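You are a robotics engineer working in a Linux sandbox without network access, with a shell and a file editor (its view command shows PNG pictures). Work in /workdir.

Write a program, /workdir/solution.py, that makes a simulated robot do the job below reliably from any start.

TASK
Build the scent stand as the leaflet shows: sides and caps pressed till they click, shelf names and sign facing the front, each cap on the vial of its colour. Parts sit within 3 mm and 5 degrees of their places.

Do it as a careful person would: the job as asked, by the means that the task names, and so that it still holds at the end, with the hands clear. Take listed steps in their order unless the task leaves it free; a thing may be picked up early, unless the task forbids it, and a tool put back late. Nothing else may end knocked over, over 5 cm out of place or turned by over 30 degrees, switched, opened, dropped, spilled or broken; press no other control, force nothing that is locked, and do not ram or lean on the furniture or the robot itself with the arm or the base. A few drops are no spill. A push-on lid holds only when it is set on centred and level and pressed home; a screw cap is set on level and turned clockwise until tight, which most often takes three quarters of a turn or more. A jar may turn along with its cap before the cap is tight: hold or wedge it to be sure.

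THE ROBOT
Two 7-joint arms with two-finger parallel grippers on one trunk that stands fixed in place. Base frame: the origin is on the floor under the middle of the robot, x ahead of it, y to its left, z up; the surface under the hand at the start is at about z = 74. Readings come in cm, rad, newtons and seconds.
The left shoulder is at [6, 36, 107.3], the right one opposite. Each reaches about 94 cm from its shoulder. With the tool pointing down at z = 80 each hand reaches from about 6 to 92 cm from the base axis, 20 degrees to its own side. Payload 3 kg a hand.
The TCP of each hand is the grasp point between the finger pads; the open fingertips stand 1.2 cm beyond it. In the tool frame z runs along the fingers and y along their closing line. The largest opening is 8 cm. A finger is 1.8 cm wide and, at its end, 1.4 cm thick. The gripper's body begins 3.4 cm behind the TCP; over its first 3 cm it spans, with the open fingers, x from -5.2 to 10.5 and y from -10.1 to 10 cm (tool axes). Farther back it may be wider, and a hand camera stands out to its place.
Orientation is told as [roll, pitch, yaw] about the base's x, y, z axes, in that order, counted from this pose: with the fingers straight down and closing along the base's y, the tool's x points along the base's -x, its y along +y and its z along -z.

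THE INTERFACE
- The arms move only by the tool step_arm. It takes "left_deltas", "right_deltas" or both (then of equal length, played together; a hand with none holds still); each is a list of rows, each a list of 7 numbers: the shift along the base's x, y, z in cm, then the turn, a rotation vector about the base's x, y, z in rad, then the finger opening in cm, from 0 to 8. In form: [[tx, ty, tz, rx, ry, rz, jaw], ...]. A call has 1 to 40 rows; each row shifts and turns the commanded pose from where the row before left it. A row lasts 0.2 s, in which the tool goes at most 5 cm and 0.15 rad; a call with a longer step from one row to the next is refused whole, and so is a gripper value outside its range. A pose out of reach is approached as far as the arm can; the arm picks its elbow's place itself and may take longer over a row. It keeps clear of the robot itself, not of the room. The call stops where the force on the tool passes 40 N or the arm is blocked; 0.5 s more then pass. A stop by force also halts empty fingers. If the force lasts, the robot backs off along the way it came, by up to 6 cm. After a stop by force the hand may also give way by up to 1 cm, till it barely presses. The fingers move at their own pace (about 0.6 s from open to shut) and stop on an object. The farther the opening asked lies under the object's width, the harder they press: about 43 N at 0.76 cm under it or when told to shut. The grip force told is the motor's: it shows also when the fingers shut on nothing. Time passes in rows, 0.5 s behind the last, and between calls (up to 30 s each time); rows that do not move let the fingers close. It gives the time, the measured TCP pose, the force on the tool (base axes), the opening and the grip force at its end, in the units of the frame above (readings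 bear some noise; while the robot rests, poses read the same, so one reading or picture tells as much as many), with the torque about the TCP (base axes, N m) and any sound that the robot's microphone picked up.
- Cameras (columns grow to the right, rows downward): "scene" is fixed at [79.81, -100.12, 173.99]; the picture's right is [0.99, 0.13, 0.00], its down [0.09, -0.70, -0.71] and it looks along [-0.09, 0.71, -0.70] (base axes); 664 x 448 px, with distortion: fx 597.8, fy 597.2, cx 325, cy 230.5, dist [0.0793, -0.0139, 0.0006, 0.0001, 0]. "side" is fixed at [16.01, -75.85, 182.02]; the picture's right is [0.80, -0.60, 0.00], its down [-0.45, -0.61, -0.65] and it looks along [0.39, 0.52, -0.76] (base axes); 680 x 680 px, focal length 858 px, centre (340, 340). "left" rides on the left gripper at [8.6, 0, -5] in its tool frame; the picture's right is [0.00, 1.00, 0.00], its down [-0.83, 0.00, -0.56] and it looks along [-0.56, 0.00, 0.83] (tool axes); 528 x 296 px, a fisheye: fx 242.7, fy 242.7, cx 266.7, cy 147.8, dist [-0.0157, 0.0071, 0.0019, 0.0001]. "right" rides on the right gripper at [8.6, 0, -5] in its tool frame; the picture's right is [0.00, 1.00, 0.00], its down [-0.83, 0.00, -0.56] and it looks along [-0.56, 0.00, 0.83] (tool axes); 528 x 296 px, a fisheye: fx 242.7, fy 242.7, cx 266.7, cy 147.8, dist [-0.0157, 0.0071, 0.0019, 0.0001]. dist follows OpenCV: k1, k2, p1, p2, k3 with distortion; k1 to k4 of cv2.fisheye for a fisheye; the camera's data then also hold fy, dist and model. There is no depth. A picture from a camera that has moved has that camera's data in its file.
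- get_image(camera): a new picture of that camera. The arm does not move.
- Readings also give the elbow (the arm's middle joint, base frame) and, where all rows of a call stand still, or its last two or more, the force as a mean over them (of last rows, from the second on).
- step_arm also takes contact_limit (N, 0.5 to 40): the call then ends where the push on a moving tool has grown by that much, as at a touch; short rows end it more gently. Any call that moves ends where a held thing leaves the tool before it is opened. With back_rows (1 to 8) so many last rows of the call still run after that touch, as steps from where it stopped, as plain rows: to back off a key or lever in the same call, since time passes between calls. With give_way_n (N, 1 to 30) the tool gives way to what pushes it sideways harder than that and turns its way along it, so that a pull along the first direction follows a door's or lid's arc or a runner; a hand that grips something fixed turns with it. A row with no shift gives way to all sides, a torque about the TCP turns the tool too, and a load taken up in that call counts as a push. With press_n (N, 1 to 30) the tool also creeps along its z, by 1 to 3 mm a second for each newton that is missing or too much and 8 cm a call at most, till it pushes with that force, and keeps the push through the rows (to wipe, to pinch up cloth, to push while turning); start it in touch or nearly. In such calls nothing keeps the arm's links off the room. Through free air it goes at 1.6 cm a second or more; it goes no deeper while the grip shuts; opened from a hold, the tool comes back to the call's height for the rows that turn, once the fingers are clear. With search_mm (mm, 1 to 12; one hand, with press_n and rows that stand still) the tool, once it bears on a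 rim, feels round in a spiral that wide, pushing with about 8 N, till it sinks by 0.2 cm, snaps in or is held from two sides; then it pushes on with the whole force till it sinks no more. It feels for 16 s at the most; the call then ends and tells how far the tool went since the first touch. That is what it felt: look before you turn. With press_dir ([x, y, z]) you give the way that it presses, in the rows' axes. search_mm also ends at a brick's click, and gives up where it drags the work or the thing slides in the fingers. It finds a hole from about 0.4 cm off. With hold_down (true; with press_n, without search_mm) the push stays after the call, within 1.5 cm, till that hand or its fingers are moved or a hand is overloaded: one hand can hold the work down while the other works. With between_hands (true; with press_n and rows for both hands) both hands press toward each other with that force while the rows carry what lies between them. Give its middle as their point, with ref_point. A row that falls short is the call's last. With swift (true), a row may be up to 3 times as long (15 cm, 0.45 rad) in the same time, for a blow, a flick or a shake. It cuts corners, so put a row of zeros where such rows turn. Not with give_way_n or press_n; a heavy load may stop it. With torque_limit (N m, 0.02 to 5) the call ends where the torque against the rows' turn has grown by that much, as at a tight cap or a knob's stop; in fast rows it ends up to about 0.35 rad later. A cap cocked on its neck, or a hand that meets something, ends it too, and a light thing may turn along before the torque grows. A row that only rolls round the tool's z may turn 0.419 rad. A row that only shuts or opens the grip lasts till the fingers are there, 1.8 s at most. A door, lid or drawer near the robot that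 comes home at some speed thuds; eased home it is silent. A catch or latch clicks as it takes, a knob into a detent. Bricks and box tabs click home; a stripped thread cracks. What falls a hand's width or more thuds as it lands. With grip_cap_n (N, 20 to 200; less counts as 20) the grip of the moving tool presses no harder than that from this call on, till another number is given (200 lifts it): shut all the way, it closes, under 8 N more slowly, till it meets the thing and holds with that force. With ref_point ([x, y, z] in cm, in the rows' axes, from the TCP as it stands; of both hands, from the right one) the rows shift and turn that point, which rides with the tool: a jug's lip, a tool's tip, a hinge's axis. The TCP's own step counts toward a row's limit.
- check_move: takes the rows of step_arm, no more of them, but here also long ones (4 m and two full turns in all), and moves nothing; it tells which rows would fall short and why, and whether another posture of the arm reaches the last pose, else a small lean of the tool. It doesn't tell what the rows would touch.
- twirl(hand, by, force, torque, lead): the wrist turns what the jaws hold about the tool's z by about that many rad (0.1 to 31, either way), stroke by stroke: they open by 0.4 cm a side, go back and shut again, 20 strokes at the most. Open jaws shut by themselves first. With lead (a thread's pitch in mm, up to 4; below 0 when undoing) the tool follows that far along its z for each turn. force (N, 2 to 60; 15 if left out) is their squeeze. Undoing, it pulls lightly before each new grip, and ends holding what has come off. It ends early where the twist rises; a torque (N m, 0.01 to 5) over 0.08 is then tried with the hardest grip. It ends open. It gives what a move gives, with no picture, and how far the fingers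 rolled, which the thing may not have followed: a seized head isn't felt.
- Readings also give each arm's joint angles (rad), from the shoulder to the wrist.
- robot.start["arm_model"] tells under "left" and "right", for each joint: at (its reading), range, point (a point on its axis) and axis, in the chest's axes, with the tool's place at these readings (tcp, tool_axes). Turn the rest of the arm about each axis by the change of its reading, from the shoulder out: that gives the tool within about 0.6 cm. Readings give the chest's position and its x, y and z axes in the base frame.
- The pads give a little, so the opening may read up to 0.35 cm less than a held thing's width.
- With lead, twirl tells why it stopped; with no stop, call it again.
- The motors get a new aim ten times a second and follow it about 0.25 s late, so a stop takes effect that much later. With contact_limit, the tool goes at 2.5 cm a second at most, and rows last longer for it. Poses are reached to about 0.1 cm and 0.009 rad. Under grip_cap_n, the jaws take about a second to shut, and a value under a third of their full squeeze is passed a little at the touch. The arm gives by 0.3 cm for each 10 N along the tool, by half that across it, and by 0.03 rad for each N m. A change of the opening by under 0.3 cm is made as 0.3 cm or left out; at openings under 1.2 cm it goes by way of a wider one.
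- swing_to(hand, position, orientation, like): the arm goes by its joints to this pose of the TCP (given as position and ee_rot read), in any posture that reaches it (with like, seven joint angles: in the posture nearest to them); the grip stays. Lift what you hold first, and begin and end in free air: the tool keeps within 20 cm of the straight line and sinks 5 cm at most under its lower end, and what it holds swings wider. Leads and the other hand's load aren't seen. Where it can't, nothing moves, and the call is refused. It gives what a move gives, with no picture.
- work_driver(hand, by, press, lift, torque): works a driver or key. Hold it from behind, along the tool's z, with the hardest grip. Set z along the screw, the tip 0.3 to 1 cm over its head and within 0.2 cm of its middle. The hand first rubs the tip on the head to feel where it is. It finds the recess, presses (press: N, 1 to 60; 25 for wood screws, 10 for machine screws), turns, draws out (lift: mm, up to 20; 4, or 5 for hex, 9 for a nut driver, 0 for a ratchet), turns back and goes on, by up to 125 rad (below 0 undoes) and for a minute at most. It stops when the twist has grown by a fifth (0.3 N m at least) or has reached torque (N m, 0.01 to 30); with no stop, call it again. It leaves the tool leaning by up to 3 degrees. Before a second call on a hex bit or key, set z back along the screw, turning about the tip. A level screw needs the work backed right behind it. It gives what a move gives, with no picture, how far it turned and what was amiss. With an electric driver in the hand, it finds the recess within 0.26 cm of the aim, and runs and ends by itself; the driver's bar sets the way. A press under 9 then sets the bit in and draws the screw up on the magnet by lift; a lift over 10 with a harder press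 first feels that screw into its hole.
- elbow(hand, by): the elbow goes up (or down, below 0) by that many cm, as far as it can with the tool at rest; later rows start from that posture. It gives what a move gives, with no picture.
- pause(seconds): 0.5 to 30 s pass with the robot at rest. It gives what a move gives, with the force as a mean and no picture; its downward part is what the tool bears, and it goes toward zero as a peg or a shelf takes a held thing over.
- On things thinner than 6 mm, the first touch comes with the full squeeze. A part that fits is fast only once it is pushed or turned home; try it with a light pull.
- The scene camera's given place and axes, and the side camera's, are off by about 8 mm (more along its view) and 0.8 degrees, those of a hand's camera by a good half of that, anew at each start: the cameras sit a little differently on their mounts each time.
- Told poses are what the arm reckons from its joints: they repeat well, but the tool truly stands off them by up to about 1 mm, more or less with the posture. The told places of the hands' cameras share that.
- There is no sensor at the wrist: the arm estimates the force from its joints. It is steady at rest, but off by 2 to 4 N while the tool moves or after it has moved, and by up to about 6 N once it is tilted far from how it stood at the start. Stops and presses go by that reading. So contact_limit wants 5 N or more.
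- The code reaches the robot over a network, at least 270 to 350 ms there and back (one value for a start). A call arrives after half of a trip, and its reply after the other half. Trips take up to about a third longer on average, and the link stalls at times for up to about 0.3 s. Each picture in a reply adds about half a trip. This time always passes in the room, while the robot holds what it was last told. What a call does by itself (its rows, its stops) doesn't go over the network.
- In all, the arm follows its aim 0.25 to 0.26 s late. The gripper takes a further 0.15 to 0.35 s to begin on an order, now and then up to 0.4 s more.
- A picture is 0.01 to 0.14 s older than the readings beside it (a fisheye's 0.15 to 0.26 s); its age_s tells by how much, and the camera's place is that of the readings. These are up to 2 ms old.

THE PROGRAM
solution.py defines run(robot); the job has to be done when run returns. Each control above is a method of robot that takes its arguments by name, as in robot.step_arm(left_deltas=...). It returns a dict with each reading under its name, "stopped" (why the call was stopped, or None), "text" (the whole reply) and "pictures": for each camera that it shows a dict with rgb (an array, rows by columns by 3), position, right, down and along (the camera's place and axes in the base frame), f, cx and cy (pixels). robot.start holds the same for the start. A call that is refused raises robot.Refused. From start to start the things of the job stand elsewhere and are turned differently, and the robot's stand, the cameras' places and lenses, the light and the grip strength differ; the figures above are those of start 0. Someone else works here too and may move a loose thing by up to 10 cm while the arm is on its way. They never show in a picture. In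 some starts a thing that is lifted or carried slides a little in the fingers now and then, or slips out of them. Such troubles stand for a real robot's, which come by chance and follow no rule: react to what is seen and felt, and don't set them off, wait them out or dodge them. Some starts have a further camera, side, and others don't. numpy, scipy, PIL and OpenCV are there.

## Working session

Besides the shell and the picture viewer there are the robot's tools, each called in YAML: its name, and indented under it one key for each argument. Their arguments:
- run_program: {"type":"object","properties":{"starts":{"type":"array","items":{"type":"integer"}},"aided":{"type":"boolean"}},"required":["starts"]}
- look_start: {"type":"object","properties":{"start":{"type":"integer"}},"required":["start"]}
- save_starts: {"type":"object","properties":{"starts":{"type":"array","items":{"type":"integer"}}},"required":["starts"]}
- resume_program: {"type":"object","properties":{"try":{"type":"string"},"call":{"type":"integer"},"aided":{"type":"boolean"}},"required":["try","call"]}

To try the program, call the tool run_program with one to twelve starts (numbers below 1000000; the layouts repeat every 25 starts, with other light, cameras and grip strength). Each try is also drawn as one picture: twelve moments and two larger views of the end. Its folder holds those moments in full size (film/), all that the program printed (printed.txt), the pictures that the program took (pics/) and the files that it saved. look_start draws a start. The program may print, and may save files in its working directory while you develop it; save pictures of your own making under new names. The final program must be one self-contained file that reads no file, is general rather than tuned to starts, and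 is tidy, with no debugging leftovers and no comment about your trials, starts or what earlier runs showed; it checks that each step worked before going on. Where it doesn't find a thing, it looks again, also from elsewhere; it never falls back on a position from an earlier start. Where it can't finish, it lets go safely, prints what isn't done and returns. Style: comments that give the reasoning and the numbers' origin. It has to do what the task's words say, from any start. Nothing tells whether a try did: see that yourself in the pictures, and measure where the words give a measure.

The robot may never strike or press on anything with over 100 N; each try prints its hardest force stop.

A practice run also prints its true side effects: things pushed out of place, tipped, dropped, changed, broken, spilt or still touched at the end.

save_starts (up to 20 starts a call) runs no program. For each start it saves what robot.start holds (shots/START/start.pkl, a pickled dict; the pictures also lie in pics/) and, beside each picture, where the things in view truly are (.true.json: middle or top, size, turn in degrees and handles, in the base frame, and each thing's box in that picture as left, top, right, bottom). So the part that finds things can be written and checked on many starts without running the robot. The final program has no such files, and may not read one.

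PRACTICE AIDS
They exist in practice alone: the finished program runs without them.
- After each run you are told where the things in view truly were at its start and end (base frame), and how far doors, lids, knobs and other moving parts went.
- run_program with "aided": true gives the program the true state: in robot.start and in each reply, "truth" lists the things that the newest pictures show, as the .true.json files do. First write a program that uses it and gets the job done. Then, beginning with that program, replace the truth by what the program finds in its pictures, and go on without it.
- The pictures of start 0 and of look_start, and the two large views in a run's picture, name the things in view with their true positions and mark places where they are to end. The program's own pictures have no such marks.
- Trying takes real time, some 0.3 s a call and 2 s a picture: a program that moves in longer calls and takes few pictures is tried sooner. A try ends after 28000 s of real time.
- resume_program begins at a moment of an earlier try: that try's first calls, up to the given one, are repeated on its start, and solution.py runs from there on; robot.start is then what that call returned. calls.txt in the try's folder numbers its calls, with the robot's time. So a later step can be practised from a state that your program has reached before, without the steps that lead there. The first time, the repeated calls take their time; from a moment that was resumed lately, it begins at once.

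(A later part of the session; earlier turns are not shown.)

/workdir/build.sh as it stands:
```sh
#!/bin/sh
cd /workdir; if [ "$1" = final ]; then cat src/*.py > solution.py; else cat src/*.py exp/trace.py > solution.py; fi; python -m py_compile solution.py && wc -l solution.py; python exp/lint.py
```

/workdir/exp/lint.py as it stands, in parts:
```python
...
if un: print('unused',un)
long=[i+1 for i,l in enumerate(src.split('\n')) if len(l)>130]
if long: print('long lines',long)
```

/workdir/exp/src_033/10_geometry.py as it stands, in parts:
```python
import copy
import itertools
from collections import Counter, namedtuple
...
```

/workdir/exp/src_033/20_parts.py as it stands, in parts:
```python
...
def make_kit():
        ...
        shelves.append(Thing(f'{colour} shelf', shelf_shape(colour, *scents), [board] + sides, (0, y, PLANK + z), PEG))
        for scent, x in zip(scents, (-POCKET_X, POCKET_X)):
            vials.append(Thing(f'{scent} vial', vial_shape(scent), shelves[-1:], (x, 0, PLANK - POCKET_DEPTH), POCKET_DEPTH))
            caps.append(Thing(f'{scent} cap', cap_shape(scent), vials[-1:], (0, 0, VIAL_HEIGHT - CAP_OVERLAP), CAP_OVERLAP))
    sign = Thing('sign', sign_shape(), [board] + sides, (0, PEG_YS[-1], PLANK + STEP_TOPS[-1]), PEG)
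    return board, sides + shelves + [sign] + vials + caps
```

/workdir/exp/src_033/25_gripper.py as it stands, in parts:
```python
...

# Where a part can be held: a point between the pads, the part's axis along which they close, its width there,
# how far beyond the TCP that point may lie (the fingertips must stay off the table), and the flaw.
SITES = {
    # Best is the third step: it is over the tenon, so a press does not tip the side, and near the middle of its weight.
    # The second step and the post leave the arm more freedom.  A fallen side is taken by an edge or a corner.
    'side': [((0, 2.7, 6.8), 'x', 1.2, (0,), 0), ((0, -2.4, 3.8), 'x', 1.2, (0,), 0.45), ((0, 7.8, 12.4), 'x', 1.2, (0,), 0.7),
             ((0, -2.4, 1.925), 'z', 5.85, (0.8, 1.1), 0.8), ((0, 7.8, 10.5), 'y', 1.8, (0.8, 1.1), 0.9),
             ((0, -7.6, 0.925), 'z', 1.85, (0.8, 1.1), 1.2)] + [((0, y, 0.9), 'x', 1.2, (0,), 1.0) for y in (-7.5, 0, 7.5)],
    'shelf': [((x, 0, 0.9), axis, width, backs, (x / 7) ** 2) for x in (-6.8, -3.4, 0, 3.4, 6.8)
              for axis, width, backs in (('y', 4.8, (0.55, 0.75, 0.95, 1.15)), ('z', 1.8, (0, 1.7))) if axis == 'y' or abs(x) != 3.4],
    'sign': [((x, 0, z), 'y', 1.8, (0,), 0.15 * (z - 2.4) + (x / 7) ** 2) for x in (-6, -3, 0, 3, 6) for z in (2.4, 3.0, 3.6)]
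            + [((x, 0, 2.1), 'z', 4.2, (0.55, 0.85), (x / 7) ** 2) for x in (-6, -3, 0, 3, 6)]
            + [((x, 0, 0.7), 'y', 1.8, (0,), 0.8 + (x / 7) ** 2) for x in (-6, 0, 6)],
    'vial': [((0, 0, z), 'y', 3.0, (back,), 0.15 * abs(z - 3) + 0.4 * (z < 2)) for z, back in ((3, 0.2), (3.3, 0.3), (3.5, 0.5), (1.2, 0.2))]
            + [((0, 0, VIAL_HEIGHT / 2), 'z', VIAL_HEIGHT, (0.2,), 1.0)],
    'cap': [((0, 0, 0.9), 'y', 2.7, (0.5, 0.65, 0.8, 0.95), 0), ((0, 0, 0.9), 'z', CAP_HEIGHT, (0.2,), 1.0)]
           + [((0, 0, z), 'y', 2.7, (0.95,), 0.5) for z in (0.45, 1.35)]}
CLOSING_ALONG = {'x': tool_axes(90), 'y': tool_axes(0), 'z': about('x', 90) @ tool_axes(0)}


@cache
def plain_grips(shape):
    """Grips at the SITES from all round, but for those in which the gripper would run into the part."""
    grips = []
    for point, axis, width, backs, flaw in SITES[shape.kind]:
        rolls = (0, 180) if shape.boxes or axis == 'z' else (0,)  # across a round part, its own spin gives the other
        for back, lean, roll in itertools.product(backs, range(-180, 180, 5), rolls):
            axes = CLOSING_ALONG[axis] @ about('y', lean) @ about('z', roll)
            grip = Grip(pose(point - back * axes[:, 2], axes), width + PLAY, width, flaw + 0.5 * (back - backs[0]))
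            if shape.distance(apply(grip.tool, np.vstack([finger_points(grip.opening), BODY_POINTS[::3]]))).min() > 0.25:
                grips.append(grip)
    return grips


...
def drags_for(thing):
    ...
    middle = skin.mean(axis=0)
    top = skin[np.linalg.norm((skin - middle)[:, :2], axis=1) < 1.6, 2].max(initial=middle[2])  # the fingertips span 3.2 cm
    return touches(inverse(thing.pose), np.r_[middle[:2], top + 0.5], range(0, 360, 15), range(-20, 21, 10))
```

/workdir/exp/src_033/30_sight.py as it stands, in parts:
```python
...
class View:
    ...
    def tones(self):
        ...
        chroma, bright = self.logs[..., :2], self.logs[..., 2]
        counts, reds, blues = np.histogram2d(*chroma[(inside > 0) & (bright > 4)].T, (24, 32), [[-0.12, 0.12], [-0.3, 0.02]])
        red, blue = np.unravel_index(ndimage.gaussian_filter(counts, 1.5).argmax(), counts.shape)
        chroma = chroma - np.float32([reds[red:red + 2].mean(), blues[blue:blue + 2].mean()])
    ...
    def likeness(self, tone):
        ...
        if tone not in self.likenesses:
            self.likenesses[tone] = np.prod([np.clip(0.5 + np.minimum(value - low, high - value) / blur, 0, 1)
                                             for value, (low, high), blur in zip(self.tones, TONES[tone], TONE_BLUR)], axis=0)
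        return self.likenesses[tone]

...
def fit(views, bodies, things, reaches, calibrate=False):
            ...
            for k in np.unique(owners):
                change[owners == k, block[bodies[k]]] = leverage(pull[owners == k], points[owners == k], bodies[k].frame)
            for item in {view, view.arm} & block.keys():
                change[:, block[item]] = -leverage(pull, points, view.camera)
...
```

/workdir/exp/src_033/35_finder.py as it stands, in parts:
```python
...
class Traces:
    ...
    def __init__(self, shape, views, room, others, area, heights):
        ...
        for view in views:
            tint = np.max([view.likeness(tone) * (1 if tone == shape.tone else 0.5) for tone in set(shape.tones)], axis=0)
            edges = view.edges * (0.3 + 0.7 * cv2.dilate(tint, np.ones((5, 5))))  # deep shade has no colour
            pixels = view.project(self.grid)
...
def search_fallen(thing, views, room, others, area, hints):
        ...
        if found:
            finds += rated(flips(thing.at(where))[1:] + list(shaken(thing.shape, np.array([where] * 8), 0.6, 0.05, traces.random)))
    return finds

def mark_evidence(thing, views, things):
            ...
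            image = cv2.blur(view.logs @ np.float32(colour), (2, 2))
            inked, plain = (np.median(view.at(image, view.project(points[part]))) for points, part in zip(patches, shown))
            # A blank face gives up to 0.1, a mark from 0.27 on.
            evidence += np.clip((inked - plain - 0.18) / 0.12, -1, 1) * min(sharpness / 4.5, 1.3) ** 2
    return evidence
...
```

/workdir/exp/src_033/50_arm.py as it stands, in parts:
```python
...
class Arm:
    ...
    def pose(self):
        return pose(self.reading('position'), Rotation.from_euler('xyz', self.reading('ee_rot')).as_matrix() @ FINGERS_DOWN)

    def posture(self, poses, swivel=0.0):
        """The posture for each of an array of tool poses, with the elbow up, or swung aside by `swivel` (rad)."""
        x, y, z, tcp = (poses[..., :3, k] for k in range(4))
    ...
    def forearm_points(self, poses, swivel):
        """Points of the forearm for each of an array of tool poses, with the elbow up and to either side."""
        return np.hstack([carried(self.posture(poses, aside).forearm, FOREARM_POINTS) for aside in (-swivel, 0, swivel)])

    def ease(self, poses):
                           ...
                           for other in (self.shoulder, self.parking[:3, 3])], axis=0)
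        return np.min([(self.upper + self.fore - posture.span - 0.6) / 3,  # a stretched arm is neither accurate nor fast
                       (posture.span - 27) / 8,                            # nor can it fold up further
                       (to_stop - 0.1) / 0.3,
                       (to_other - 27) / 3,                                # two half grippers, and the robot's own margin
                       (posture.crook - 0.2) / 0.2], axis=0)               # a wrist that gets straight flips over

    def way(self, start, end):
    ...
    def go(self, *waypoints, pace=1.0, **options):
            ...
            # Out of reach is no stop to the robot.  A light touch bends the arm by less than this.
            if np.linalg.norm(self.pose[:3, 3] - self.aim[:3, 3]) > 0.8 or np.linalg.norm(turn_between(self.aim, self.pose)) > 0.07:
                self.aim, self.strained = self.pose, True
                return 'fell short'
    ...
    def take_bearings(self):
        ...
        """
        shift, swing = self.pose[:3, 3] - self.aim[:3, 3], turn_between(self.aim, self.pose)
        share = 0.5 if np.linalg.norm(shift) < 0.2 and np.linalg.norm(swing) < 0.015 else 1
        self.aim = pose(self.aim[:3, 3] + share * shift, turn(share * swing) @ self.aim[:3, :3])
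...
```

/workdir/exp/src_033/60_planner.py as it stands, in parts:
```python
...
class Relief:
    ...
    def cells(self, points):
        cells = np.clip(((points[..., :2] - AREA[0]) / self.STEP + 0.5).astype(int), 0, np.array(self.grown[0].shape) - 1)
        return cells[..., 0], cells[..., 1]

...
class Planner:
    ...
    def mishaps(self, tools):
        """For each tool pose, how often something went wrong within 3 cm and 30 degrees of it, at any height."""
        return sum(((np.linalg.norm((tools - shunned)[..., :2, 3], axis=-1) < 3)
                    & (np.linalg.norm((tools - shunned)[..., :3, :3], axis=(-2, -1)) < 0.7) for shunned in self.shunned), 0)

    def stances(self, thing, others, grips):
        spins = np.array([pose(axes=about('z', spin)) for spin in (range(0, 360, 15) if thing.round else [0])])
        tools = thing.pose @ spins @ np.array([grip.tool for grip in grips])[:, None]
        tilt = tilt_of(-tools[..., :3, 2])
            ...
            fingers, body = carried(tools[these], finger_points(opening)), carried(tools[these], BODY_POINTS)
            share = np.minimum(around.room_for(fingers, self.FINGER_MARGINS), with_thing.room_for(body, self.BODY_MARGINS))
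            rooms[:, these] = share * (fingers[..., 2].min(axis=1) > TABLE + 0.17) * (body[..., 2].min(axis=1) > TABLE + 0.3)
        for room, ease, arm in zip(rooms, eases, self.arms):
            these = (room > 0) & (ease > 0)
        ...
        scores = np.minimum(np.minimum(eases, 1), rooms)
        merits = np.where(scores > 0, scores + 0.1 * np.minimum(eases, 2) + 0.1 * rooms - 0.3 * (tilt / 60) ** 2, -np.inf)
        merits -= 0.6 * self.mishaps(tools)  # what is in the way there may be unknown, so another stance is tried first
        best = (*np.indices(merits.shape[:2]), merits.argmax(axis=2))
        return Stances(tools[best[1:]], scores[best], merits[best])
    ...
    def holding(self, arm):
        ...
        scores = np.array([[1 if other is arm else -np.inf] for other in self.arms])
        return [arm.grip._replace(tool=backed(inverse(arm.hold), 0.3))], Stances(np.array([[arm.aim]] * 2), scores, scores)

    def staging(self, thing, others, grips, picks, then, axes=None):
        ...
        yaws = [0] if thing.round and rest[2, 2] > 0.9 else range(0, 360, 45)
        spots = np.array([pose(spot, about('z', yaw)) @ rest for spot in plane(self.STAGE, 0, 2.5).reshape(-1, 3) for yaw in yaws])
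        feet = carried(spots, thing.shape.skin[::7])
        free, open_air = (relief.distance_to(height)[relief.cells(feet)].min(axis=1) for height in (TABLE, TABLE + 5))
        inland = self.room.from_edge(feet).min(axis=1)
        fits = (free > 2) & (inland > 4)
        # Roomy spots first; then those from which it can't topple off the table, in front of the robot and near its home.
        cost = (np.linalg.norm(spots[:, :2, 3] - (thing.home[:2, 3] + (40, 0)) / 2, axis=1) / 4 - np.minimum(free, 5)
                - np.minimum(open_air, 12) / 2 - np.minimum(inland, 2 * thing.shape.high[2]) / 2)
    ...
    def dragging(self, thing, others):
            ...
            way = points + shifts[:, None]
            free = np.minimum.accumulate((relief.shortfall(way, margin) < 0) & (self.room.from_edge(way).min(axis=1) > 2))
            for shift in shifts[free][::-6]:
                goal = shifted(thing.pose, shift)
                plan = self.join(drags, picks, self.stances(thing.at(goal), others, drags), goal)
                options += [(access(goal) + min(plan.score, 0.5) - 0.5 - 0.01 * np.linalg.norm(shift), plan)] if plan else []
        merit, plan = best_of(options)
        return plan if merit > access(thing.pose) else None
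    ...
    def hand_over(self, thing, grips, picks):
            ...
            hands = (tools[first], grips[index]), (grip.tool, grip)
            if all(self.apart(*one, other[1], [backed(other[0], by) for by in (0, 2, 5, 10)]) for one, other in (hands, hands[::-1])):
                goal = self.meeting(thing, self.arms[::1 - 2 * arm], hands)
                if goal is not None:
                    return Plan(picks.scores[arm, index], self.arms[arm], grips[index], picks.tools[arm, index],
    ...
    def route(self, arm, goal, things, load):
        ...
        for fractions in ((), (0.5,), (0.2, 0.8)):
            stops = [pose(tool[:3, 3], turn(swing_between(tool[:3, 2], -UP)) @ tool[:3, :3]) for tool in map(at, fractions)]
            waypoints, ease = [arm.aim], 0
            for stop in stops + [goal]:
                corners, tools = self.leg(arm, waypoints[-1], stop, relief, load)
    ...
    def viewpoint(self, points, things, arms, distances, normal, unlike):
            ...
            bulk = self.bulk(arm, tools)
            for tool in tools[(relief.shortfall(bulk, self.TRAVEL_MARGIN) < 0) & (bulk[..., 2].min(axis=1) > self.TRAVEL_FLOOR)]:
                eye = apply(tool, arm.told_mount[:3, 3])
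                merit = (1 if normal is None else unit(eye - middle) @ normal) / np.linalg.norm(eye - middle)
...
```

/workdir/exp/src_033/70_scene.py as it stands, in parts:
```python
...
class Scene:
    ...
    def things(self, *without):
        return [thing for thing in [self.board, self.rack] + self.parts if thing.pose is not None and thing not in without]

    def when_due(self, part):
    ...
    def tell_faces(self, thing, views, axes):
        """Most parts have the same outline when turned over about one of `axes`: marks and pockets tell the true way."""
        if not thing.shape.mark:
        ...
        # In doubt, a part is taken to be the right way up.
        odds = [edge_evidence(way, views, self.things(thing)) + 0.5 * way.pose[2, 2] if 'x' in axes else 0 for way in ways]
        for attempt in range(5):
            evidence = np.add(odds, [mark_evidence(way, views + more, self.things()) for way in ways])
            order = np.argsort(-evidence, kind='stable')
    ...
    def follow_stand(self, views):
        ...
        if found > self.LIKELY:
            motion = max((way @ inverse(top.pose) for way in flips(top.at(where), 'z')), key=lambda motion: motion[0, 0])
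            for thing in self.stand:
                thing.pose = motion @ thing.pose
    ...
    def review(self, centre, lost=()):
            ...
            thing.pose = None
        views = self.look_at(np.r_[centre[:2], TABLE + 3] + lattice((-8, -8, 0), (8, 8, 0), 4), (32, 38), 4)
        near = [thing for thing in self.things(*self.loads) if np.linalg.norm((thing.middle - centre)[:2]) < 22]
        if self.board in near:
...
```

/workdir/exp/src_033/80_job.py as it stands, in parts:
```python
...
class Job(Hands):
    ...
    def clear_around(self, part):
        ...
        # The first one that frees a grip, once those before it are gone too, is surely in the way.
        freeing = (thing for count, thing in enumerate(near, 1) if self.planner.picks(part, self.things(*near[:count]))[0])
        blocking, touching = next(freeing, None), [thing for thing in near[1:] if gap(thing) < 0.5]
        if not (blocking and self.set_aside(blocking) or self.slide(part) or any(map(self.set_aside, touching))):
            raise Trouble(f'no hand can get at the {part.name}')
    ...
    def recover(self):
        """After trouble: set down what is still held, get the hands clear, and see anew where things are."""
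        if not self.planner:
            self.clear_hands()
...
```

```bash
cd /workdir && python - <<'E'
from exp.sub import *
f='10_geometry.py'
sub(f,'import copy\n','''"""Build the scent stand: two sides into the board, three shelves and the sign onto their pegs, six vials
into their pockets, and each cap onto the vial of its colour.

The parts' shapes are known, their places are not.  The hand cameras survey the table; each part is found by
its colour and its edges, and its pose is fitted to the pictures.  For each part a planner picks a hand and a
grip that keep clear of everything, both where the part lies and where it belongs; where there is none, the
part goes by way of the open table or the other hand.  Each step is checked by sight, by the fingers' opening,
by force or by the click.  After trouble the hands are emptied, the place is looked over again, and the step
is planned anew.

Lengths are in cm and forces in N.  Headings, leans, tilts and yaws are in degrees, other angles in rad.
"""

import copy
''')
f='20_parts.py'
sub(f,'''        for scent, x in zip(scents, (-POCKET_X, POCKET_X)):
            vials.append(Thing(f'{scent} vial', vial_shape(scent), shelves[-1:], (x, 0, PLANK - POCKET_DEPTH), POCKET_DEPTH))
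            caps.append(Thing(f'{scent} cap', cap_shape(scent), vials[-1:], (0, 0, VIAL_HEIGHT - CAP_OVERLAP), CAP_OVERLAP))
''','''        for scent, x in zip(scents, (-POCKET_X, POCKET_X)):
            pocket, neck = (x, 0, PLANK - POCKET_DEPTH), (0, 0, VIAL_HEIGHT - CAP_OVERLAP)
            vials.append(Thing(f'{scent} vial', vial_shape(scent), shelves[-1:], pocket, POCKET_DEPTH))
            caps.append(Thing(f'{scent} cap', cap_shape(scent), vials[-1:], neck, CAP_OVERLAP))
''')
f='25_gripper.py'
src=open('src/'+f).read(); a=src.index('# Where a part can be held'); b=src.index("CLOSING_ALONG = ")
open('src/'+f,'w').write(src[:a]+'''# Where a part can be held: a point between the pads, the part's axis along which they close, its width there,
# how far beyond the TCP that point may lie (the fingertips must stay off the table), and the flaw.
SITES = {
    # Best is the third step: it is over the tenon, so a press does not tip the side, and near the middle of its weight.
    # The second step and the post leave the arm more freedom.  A fallen side is taken by an edge or a corner.
    'side': [((0, 2.7, 6.8), 'x', 1.2, (0,), 0),
             ((0, -2.4, 3.8), 'x', 1.2, (0,), 0.45),
             ((0, 7.8, 12.4), 'x', 1.2, (0,), 0.7),
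             ((0, -2.4, 1.925), 'z', 5.85, (0.8, 1.1), 0.8),
             ((0, 7.8, 10.5), 'y', 1.8, (0.8, 1.1), 0.9),
             ((0, -7.6, 0.925), 'z', 1.85, (0.8, 1.1), 1.2),
             *(((0, y, 0.9), 'x', 1.2, (0,), 1.0) for y in (-7.5, 0, 7.5))],
    # Off its middle, a plank's weight twists it in the pads.  One that stands on edge is taken by its faces.
    'shelf': [*(((x, 0, 0.9), 'y', 4.8, (0.55, 0.75, 0.95, 1.15), (x / 7) ** 2) for x in (-6.8, -3.4, 0, 3.4, 6.8)),
              *(((x, 0, 0.9), 'z', 1.8, (0, 1.7), (x / 7) ** 2) for x in (-6.8, 0, 6.8))],
    # By its faces, upright or upside down; or, fallen flat, by its edges.
    'sign': [*(((x, 0, z), 'y', 1.8, (0,), 0.15 * (z - 2.4) + (x / 7) ** 2)
               for x in (-6, -3, 0, 3, 6) for z in (2.4, 3.0, 3.6)),
             *(((x, 0, 0.7), 'y', 1.8, (0,), 0.8 + (x / 7) ** 2) for x in (-6, 0, 6)),
             *(((x, 0, 2.1), 'z', 4.2, (0.55, 0.85), (x / 7) ** 2) for x in (-6, -3, 0, 3, 6))],
    # Round parts are held across; one that has fallen over may also be taken by its ends.
    'vial': [*(((0, 0, z), 'y', 3.0, (back,), 0.15 * abs(z - 3) + 0.4 * (z < 2))
               for z, back in ((3, 0.2), (3.3, 0.3), (3.5, 0.5), (1.2, 0.2))),
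             ((0, 0, VIAL_HEIGHT / 2), 'z', VIAL_HEIGHT, (0.2,), 1.0)],
    'cap': [((0, 0, 0.9), 'y', 2.7, (0.5, 0.65, 0.8, 0.95), 0),
            ((0, 0, 0.9), 'z', CAP_HEIGHT, (0.2,), 1.0),
            *(((0, 0, z), 'y', 2.7, (0.95,), 0.5) for z in (0.45, 1.35))]}
'''+src[b:])
sub(f,'''            if shape.distance(apply(grip.tool, np.vstack([finger_points(grip.opening), BODY_POINTS[::3]]))).min() > 0.25:
''','''            gripper = np.vstack([finger_points(grip.opening), BODY_POINTS[::3]])
            if shape.distance(apply(grip.tool, gripper)).min() > 0.25:
''')
sub(f,'''    top = skin[np.linalg.norm((skin - middle)[:, :2], axis=1) < 1.6, 2].max(initial=middle[2])  # the fingertips span 3.2 cm
''','''    under = np.linalg.norm((skin - middle)[:, :2], axis=1) < 1.6  # the fingertips span 3.2 cm
    top = skin[under, 2].max(initial=middle[2])
''')
f='30_sight.py'
sub(f,'''        counts, reds, blues = np.histogram2d(*chroma[(inside > 0) & (bright > 4)].T, (24, 32), [[-0.12, 0.12], [-0.3, 0.02]])
''','''        lit = chroma[(inside > 0) & (bright > 4)]
        counts, reds, blues = np.histogram2d(*lit.T, (24, 32), [[-0.12, 0.12], [-0.3, 0.02]])
''')
sub(f,'''            self.likenesses[tone] = np.prod([np.clip(0.5 + np.minimum(value - low, high - value) / blur, 0, 1)
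                                             for value, (low, high), blur in zip(self.tones, TONES[tone], TONE_BLUR)], axis=0)
''','''            within = [np.clip(0.5 + np.minimum(value - low, high - value) / blur, 0, 1)
                      for value, (low, high), blur in zip(self.tones, TONES[tone], TONE_BLUR)]
            self.likenesses[tone] = np.prod(within, axis=0)
''')
sub(f,'''                change[owners == k, block[bodies[k]]] = leverage(pull[owners == k], points[owners == k], bodies[k].frame)
''','''                own = owners == k
                change[own, block[bodies[k]]] = leverage(pull[own], points[own], bodies[k].frame)
''')
f='35_finder.py'
sub(f,'''            tint = np.max([view.likeness(tone) * (1 if tone == shape.tone else 0.5) for tone in set(shape.tones)], axis=0)
''','''            tint = np.max([view.likeness(tone) / (1 if tone == shape.tone else 2) for tone in set(shape.tones)], axis=0)
''')
sub(f,'''            finds += rated(flips(thing.at(where))[1:] + list(shaken(thing.shape, np.array([where] * 8), 0.6, 0.05, traces.random)))
''','''            nearby = shaken(thing.shape, np.array([where] * 8), 0.6, 0.05, traces.random)
            finds += rated([*flips(thing.at(where))[1:], *nearby])
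''')
sub(f,'''            inked, plain = (np.median(view.at(image, view.project(points[part]))) for points, part in zip(patches, shown))
''','''            inked, plain = (np.median(view.at(image, view.project(points[part])))
                            for points, part in zip(patches, shown))
''')
f='50_arm.py'
sub(f,'''        return pose(self.reading('position'), Rotation.from_euler('xyz', self.reading('ee_rot')).as_matrix() @ FINGERS_DOWN)
''','''        axes = Rotation.from_euler('xyz', self.reading('ee_rot')).as_matrix() @ FINGERS_DOWN
        return pose(self.reading('position'), axes)
''')
sub(f,'''        return np.hstack([carried(self.posture(poses, aside).forearm, FOREARM_POINTS) for aside in (-swivel, 0, swivel)])
''','''        forearms = [self.posture(poses, aside).forearm for aside in (-swivel, 0, swivel)]
        return np.hstack([carried(forearm, FOREARM_POINTS) for forearm in forearms])
''')
sub(f,'''        return np.min([(self.upper + self.fore - posture.span - 0.6) / 3,  # a stretched arm is neither accurate nor fast
                       (posture.span - 27) / 8,                            # nor can it fold up further
                       (to_stop - 0.1) / 0.3,
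                       (to_other - 27) / 3,                                # two half grippers, and the robot's own margin
                       (posture.crook - 0.2) / 0.2], axis=0)               # a wrist that gets straight flips over
''','''        spare = self.upper + self.fore - posture.span
        return np.min([(spare - 0.6) / 3,                     # a stretched arm is neither accurate nor fast
                       (posture.span - 27) / 8,               # nor can it fold up further
                       (to_stop - 0.1) / 0.3,                 # the last joint keeps off its stops
                       (to_other - 27) / 3,                   # two half grippers, and the robot's own margin
                       (posture.crook - 0.2) / 0.2], axis=0)  # a wrist that gets straight flips over
''')
sub(f,'''            if np.linalg.norm(self.pose[:3, 3] - self.aim[:3, 3]) > 0.8 or np.linalg.norm(turn_between(self.aim, self.pose)) > 0.07:
''','''            shift, swing = self.miss()
            if np.linalg.norm(shift) > 0.8 or np.linalg.norm(swing) > 0.07:
''')
sub(f,'''        shift, swing = self.pose[:3, 3] - self.aim[:3, 3], turn_between(self.aim, self.pose)
''','''        shift, swing = self.miss()
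''')
sub(f,'''    def posture(self, poses, swivel=0.0):
''','''    def miss(self):
        """The shift and the turn from the commanded pose to the tool's."""
        return self.pose[:3, 3] - self.aim[:3, 3], turn_between(self.aim, self.pose)

    def posture(self, poses, swivel=0.0):
''')
f='60_planner.py'
sub(f,'''        cells = np.clip(((points[..., :2] - AREA[0]) / self.STEP + 0.5).astype(int), 0, np.array(self.grown[0].shape) - 1)
''','''        cells = ((points[..., :2] - AREA[0]) / self.STEP + 0.5).astype(int)
        cells = np.clip(cells, 0, np.array(self.grown[0].shape) - 1)
''')
sub(f,'''        return sum(((np.linalg.norm((tools - shunned)[..., :2, 3], axis=-1) < 3)
                    & (np.linalg.norm((tools - shunned)[..., :3, :3], axis=(-2, -1)) < 0.7) for shunned in self.shunned), 0)
''','''        gaps = [tools - shunned for shunned in self.shunned]
        return sum((np.linalg.norm(gap[..., :2, 3], axis=-1) < 3)
                   & (np.linalg.norm(gap[..., :3, :3], axis=(-2, -1)) < 0.7) for gap in gaps)
''')
sub(f,'''    def stances(self, thing, others, grips):
''','''    def stances(self, thing, others, grips):
        """How well each arm can hold a thing with each of the grips, where it stands among the others."""
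''')
sub(f,'''            share = np.minimum(around.room_for(fingers, self.FINGER_MARGINS), with_thing.room_for(body, self.BODY_MARGINS))
            rooms[:, these] = share * (fingers[..., 2].min(axis=1) > TABLE + 0.17) * (body[..., 2].min(axis=1) > TABLE + 0.3)
''','''            off_table = (fingers[..., 2].min(axis=1) > TABLE + 0.17) & (body[..., 2].min(axis=1) > TABLE + 0.3)
            rooms[:, these] = off_table * np.minimum(around.room_for(fingers, self.FINGER_MARGINS),
                                                     with_thing.room_for(body, self.BODY_MARGINS))
''')
sub(f,'''        merits = np.where(scores > 0, scores + 0.1 * np.minimum(eases, 2) + 0.1 * rooms - 0.3 * (tilt / 60) ** 2, -np.inf)
        merits -= 0.6 * self.mishaps(tools)  # what is in the way there may be unknown, so another stance is tried first
''','''        merits = scores + 0.1 * np.minimum(eases, 2) + 0.1 * rooms - 0.3 * (tilt / 60) ** 2
        merits -= 0.6 * self.mishaps(tools)  # what is in the way there may be unknown, so another stance is tried first
        merits[scores <= 0] = -np.inf
''')
sub(f,'''        return [arm.grip._replace(tool=backed(inverse(arm.hold), 0.3))], Stances(np.array([[arm.aim]] * 2), scores, scores)
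''','''        grip = arm.grip._replace(tool=backed(inverse(arm.hold), 0.3))
        return [grip], Stances(np.array([[arm.aim]] * 2), scores, scores)
''')
sub(f,'''        spots = np.array([pose(spot, about('z', yaw)) @ rest for spot in plane(self.STAGE, 0, 2.5).reshape(-1, 3) for yaw in yaws])
''','''        spots = np.array([pose(spot, about('z', yaw)) @ rest
                          for spot in plane(self.STAGE, 0, 2.5).reshape(-1, 3) for yaw in yaws])
''')
sub(f,'''        # Roomy spots first; then those from which it can't topple off the table, in front of the robot and near its home.
''','''        # Roomy spots first; then those from which it can't topple off the table, before the robot and near its home.
''')
sub(f,'''            free = np.minimum.accumulate((relief.shortfall(way, margin) < 0) & (self.room.from_edge(way).min(axis=1) > 2))
            for shift in shifts[free][::-6]:
''','''            free = (relief.shortfall(way, margin) < 0) & (self.room.from_edge(way).min(axis=1) > 2)
            for shift in shifts[np.minimum.accumulate(free)][::-6]:
''')
sub(f,'''                options += [(access(goal) + min(plan.score, 0.5) - 0.5 - 0.01 * np.linalg.norm(shift), plan)] if plan else []
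''','''                if plan:  # a tight stance and a long way count against it
                    options.append((access(goal) + min(plan.score - 0.5, 0) - 0.01 * np.linalg.norm(shift), plan))
''')
sub(f,'''            if all(self.apart(*one, other[1], [backed(other[0], by) for by in (0, 2, 5, 10)]) for one, other in (hands, hands[::-1])):
''','''            if all(self.apart(*one, other[1], [backed(other[0], by) for by in (0, 2, 5, 10)])
                   for one, other in (hands, hands[::-1])):
''')
sub(f,'''            stops = [pose(tool[:3, 3], turn(swing_between(tool[:3, 2], -UP)) @ tool[:3, :3]) for tool in map(at, fractions)]
''','''            stops = [pose(tool[:3, 3], turn(swing_between(tool[:3, 2], -UP)) @ tool[:3, :3])
                     for tool in map(at, fractions)]
''')
sub(f,'''            for tool in tools[(relief.shortfall(bulk, self.TRAVEL_MARGIN) < 0) & (bulk[..., 2].min(axis=1) > self.TRAVEL_FLOOR)]:
''','''            clear = (relief.shortfall(bulk, self.TRAVEL_MARGIN) < 0) & (bulk[..., 2].min(axis=1) > self.TRAVEL_FLOOR)
            for tool in tools[clear]:
''')
f='70_scene.py'
sub(f,'''        return [thing for thing in [self.board, self.rack] + self.parts if thing.pose is not None and thing not in without]
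''','''        """All whose place is known, but for some."""
        kit = [self.board, self.rack] + self.parts
        return [thing for thing in kit if thing.pose is not None and thing not in without]
''')
sub(f,'''"""Most parts have the same outline when turned over about one of `axes`: marks and pockets tell the true way."""''','''"""Turned over about one of `axes`, most parts keep their outline: marks and pockets tell the true way."""''')
sub(f,'''        odds = [edge_evidence(way, views, self.things(thing)) + 0.5 * way.pose[2, 2] if 'x' in axes else 0 for way in ways]
''','''        odds = [edge_evidence(way, views, self.things(thing)) + 0.5 * way.pose[2, 2] if 'x' in axes else 0
                for way in ways]
''')
sub(f,'''            motion = max((way @ inverse(top.pose) for way in flips(top.at(where), 'z')), key=lambda motion: motion[0, 0])
''','''            motions = [way @ inverse(top.pose) for way in flips(top.at(where), 'z')]
            motion = max(motions, key=np.trace)
''')
sub(f,'''        views = self.look_at(np.r_[centre[:2], TABLE + 3] + lattice((-8, -8, 0), (8, 8, 0), 4), (32, 38), 4)
''','''        place = np.r_[centre[:2], TABLE + 3] + lattice((-8, -8, 0), (8, 8, 0), 4)
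        views = self.look_at(place, (32, 38), 4) or self.overview()
''')
f='80_job.py'
sub(f,'''        freeing = (thing for count, thing in enumerate(near, 1) if self.planner.picks(part, self.things(*near[:count]))[0])
''','''        freeing = (thing for count, thing in enumerate(near, 1)
                   if self.planner.picks(part, self.things(*near[:count]))[0])
''')
sub(f,'''        if not self.planner:
            self.clear_hands()
''','''        if not self.planner or self.board.pose is None:  # the survey starts anew
            self.clear_hands()
''')
sub(f,'''    except Trouble as trouble:
        print(f'Not finished: {trouble}.  Not in place: {", ".join(part.name for part in job.undone) or "nothing known"}.')
''','''    except Exception as trouble:  # whatever it is, what is left undone has to be told
        left = ', '.join(part.name for part in job.undone) or 'the last look at the stand'
        print(f'Stopped: {trouble}.  Not done: {left}.')
''')
E
sed -i 's/len(l)>130/len(l)>120/' exp/lint.py; ./build.sh; export OMP_NUM_THREADS=1 OPENBLAS_NUM_THREADS=1; R=$(ls runs | grep '^02[45]_'); A=$(echo "$R" | awk 'NR%2'); B=$(echo "$R" | awk 'NR%2==0'); (python -m exp.t_prep $A > v/prepA1.txt 2>&1 & python -m exp.t_prep $B > v/prepB1.txt 2>&1; wait); for k in A B; do diff <(sed 's/| [0-9]*s$//' v/prep${k}0.txt) <(sed 's/| [0-9]*s$//' v/prep${k}1.txt); done; echo compared
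```

```text
2500 solution.py
UNDEFINED {'permutation', 'gumbel', 'uniform', 'choice', 'default_rng'}
compared
```

```bash
cd /workdir && python - <<'E'
s=open('exp/trace.py').read()
if '_tb(' not in s:
    s=s.replace("_run=run\n","""def _tb(name):
    f=getattr(Job,name)
    def g(self):
        try: return f(self)
        except Trouble: raise
        except Exception: _say(traceback.format_exc()); raise
    setattr(Job,name,g)
_tb('prepare'); _tb('build')
_run=run
""")
    open('exp/trace.py','w').write(s)
E
./build.sh; ls faults.txt script.py 2>&1; cat sumry.sh; df -h /workdir | tail -1
```

```text
2508 solution.py
UNDEFINED {'gumbel', 'permutation', 'choice', 'default_rng', 'uniform'}
ls: cannot access 'faults.txt': No such file or directory
ls: cannot access 'script.py': No such file or directory
#!/bin/sh
for d in runs/$1_start*; do echo "== ${d#runs/} snaps $(grep -c 'heard: .*snap' $d/log.txt) thuds $(grep -c 'heard: .*thud' $d/log.txt) pushes $(grep -c ' push_home ' $d/log.txt | tr -d '\n') stagings $(grep -cE 'c[0-9]+ set_down' $d/log.txt) handovers $(grep -cE 'c[0-9]+ hand_over' $d/log.txt) $(grep -oE 'real [0-9]+ s mounted [0-9]+' $d/log.txt)"; grep -E "!!|REFUSED|Error|F passed|40 N" $d/log.txt | sed -E 's/^ *[0-9.]+ /   /; s/ +/ /g' | cut -c1-${W:-130}; done
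/dev/vda        252G   14G   68G  18% /
```

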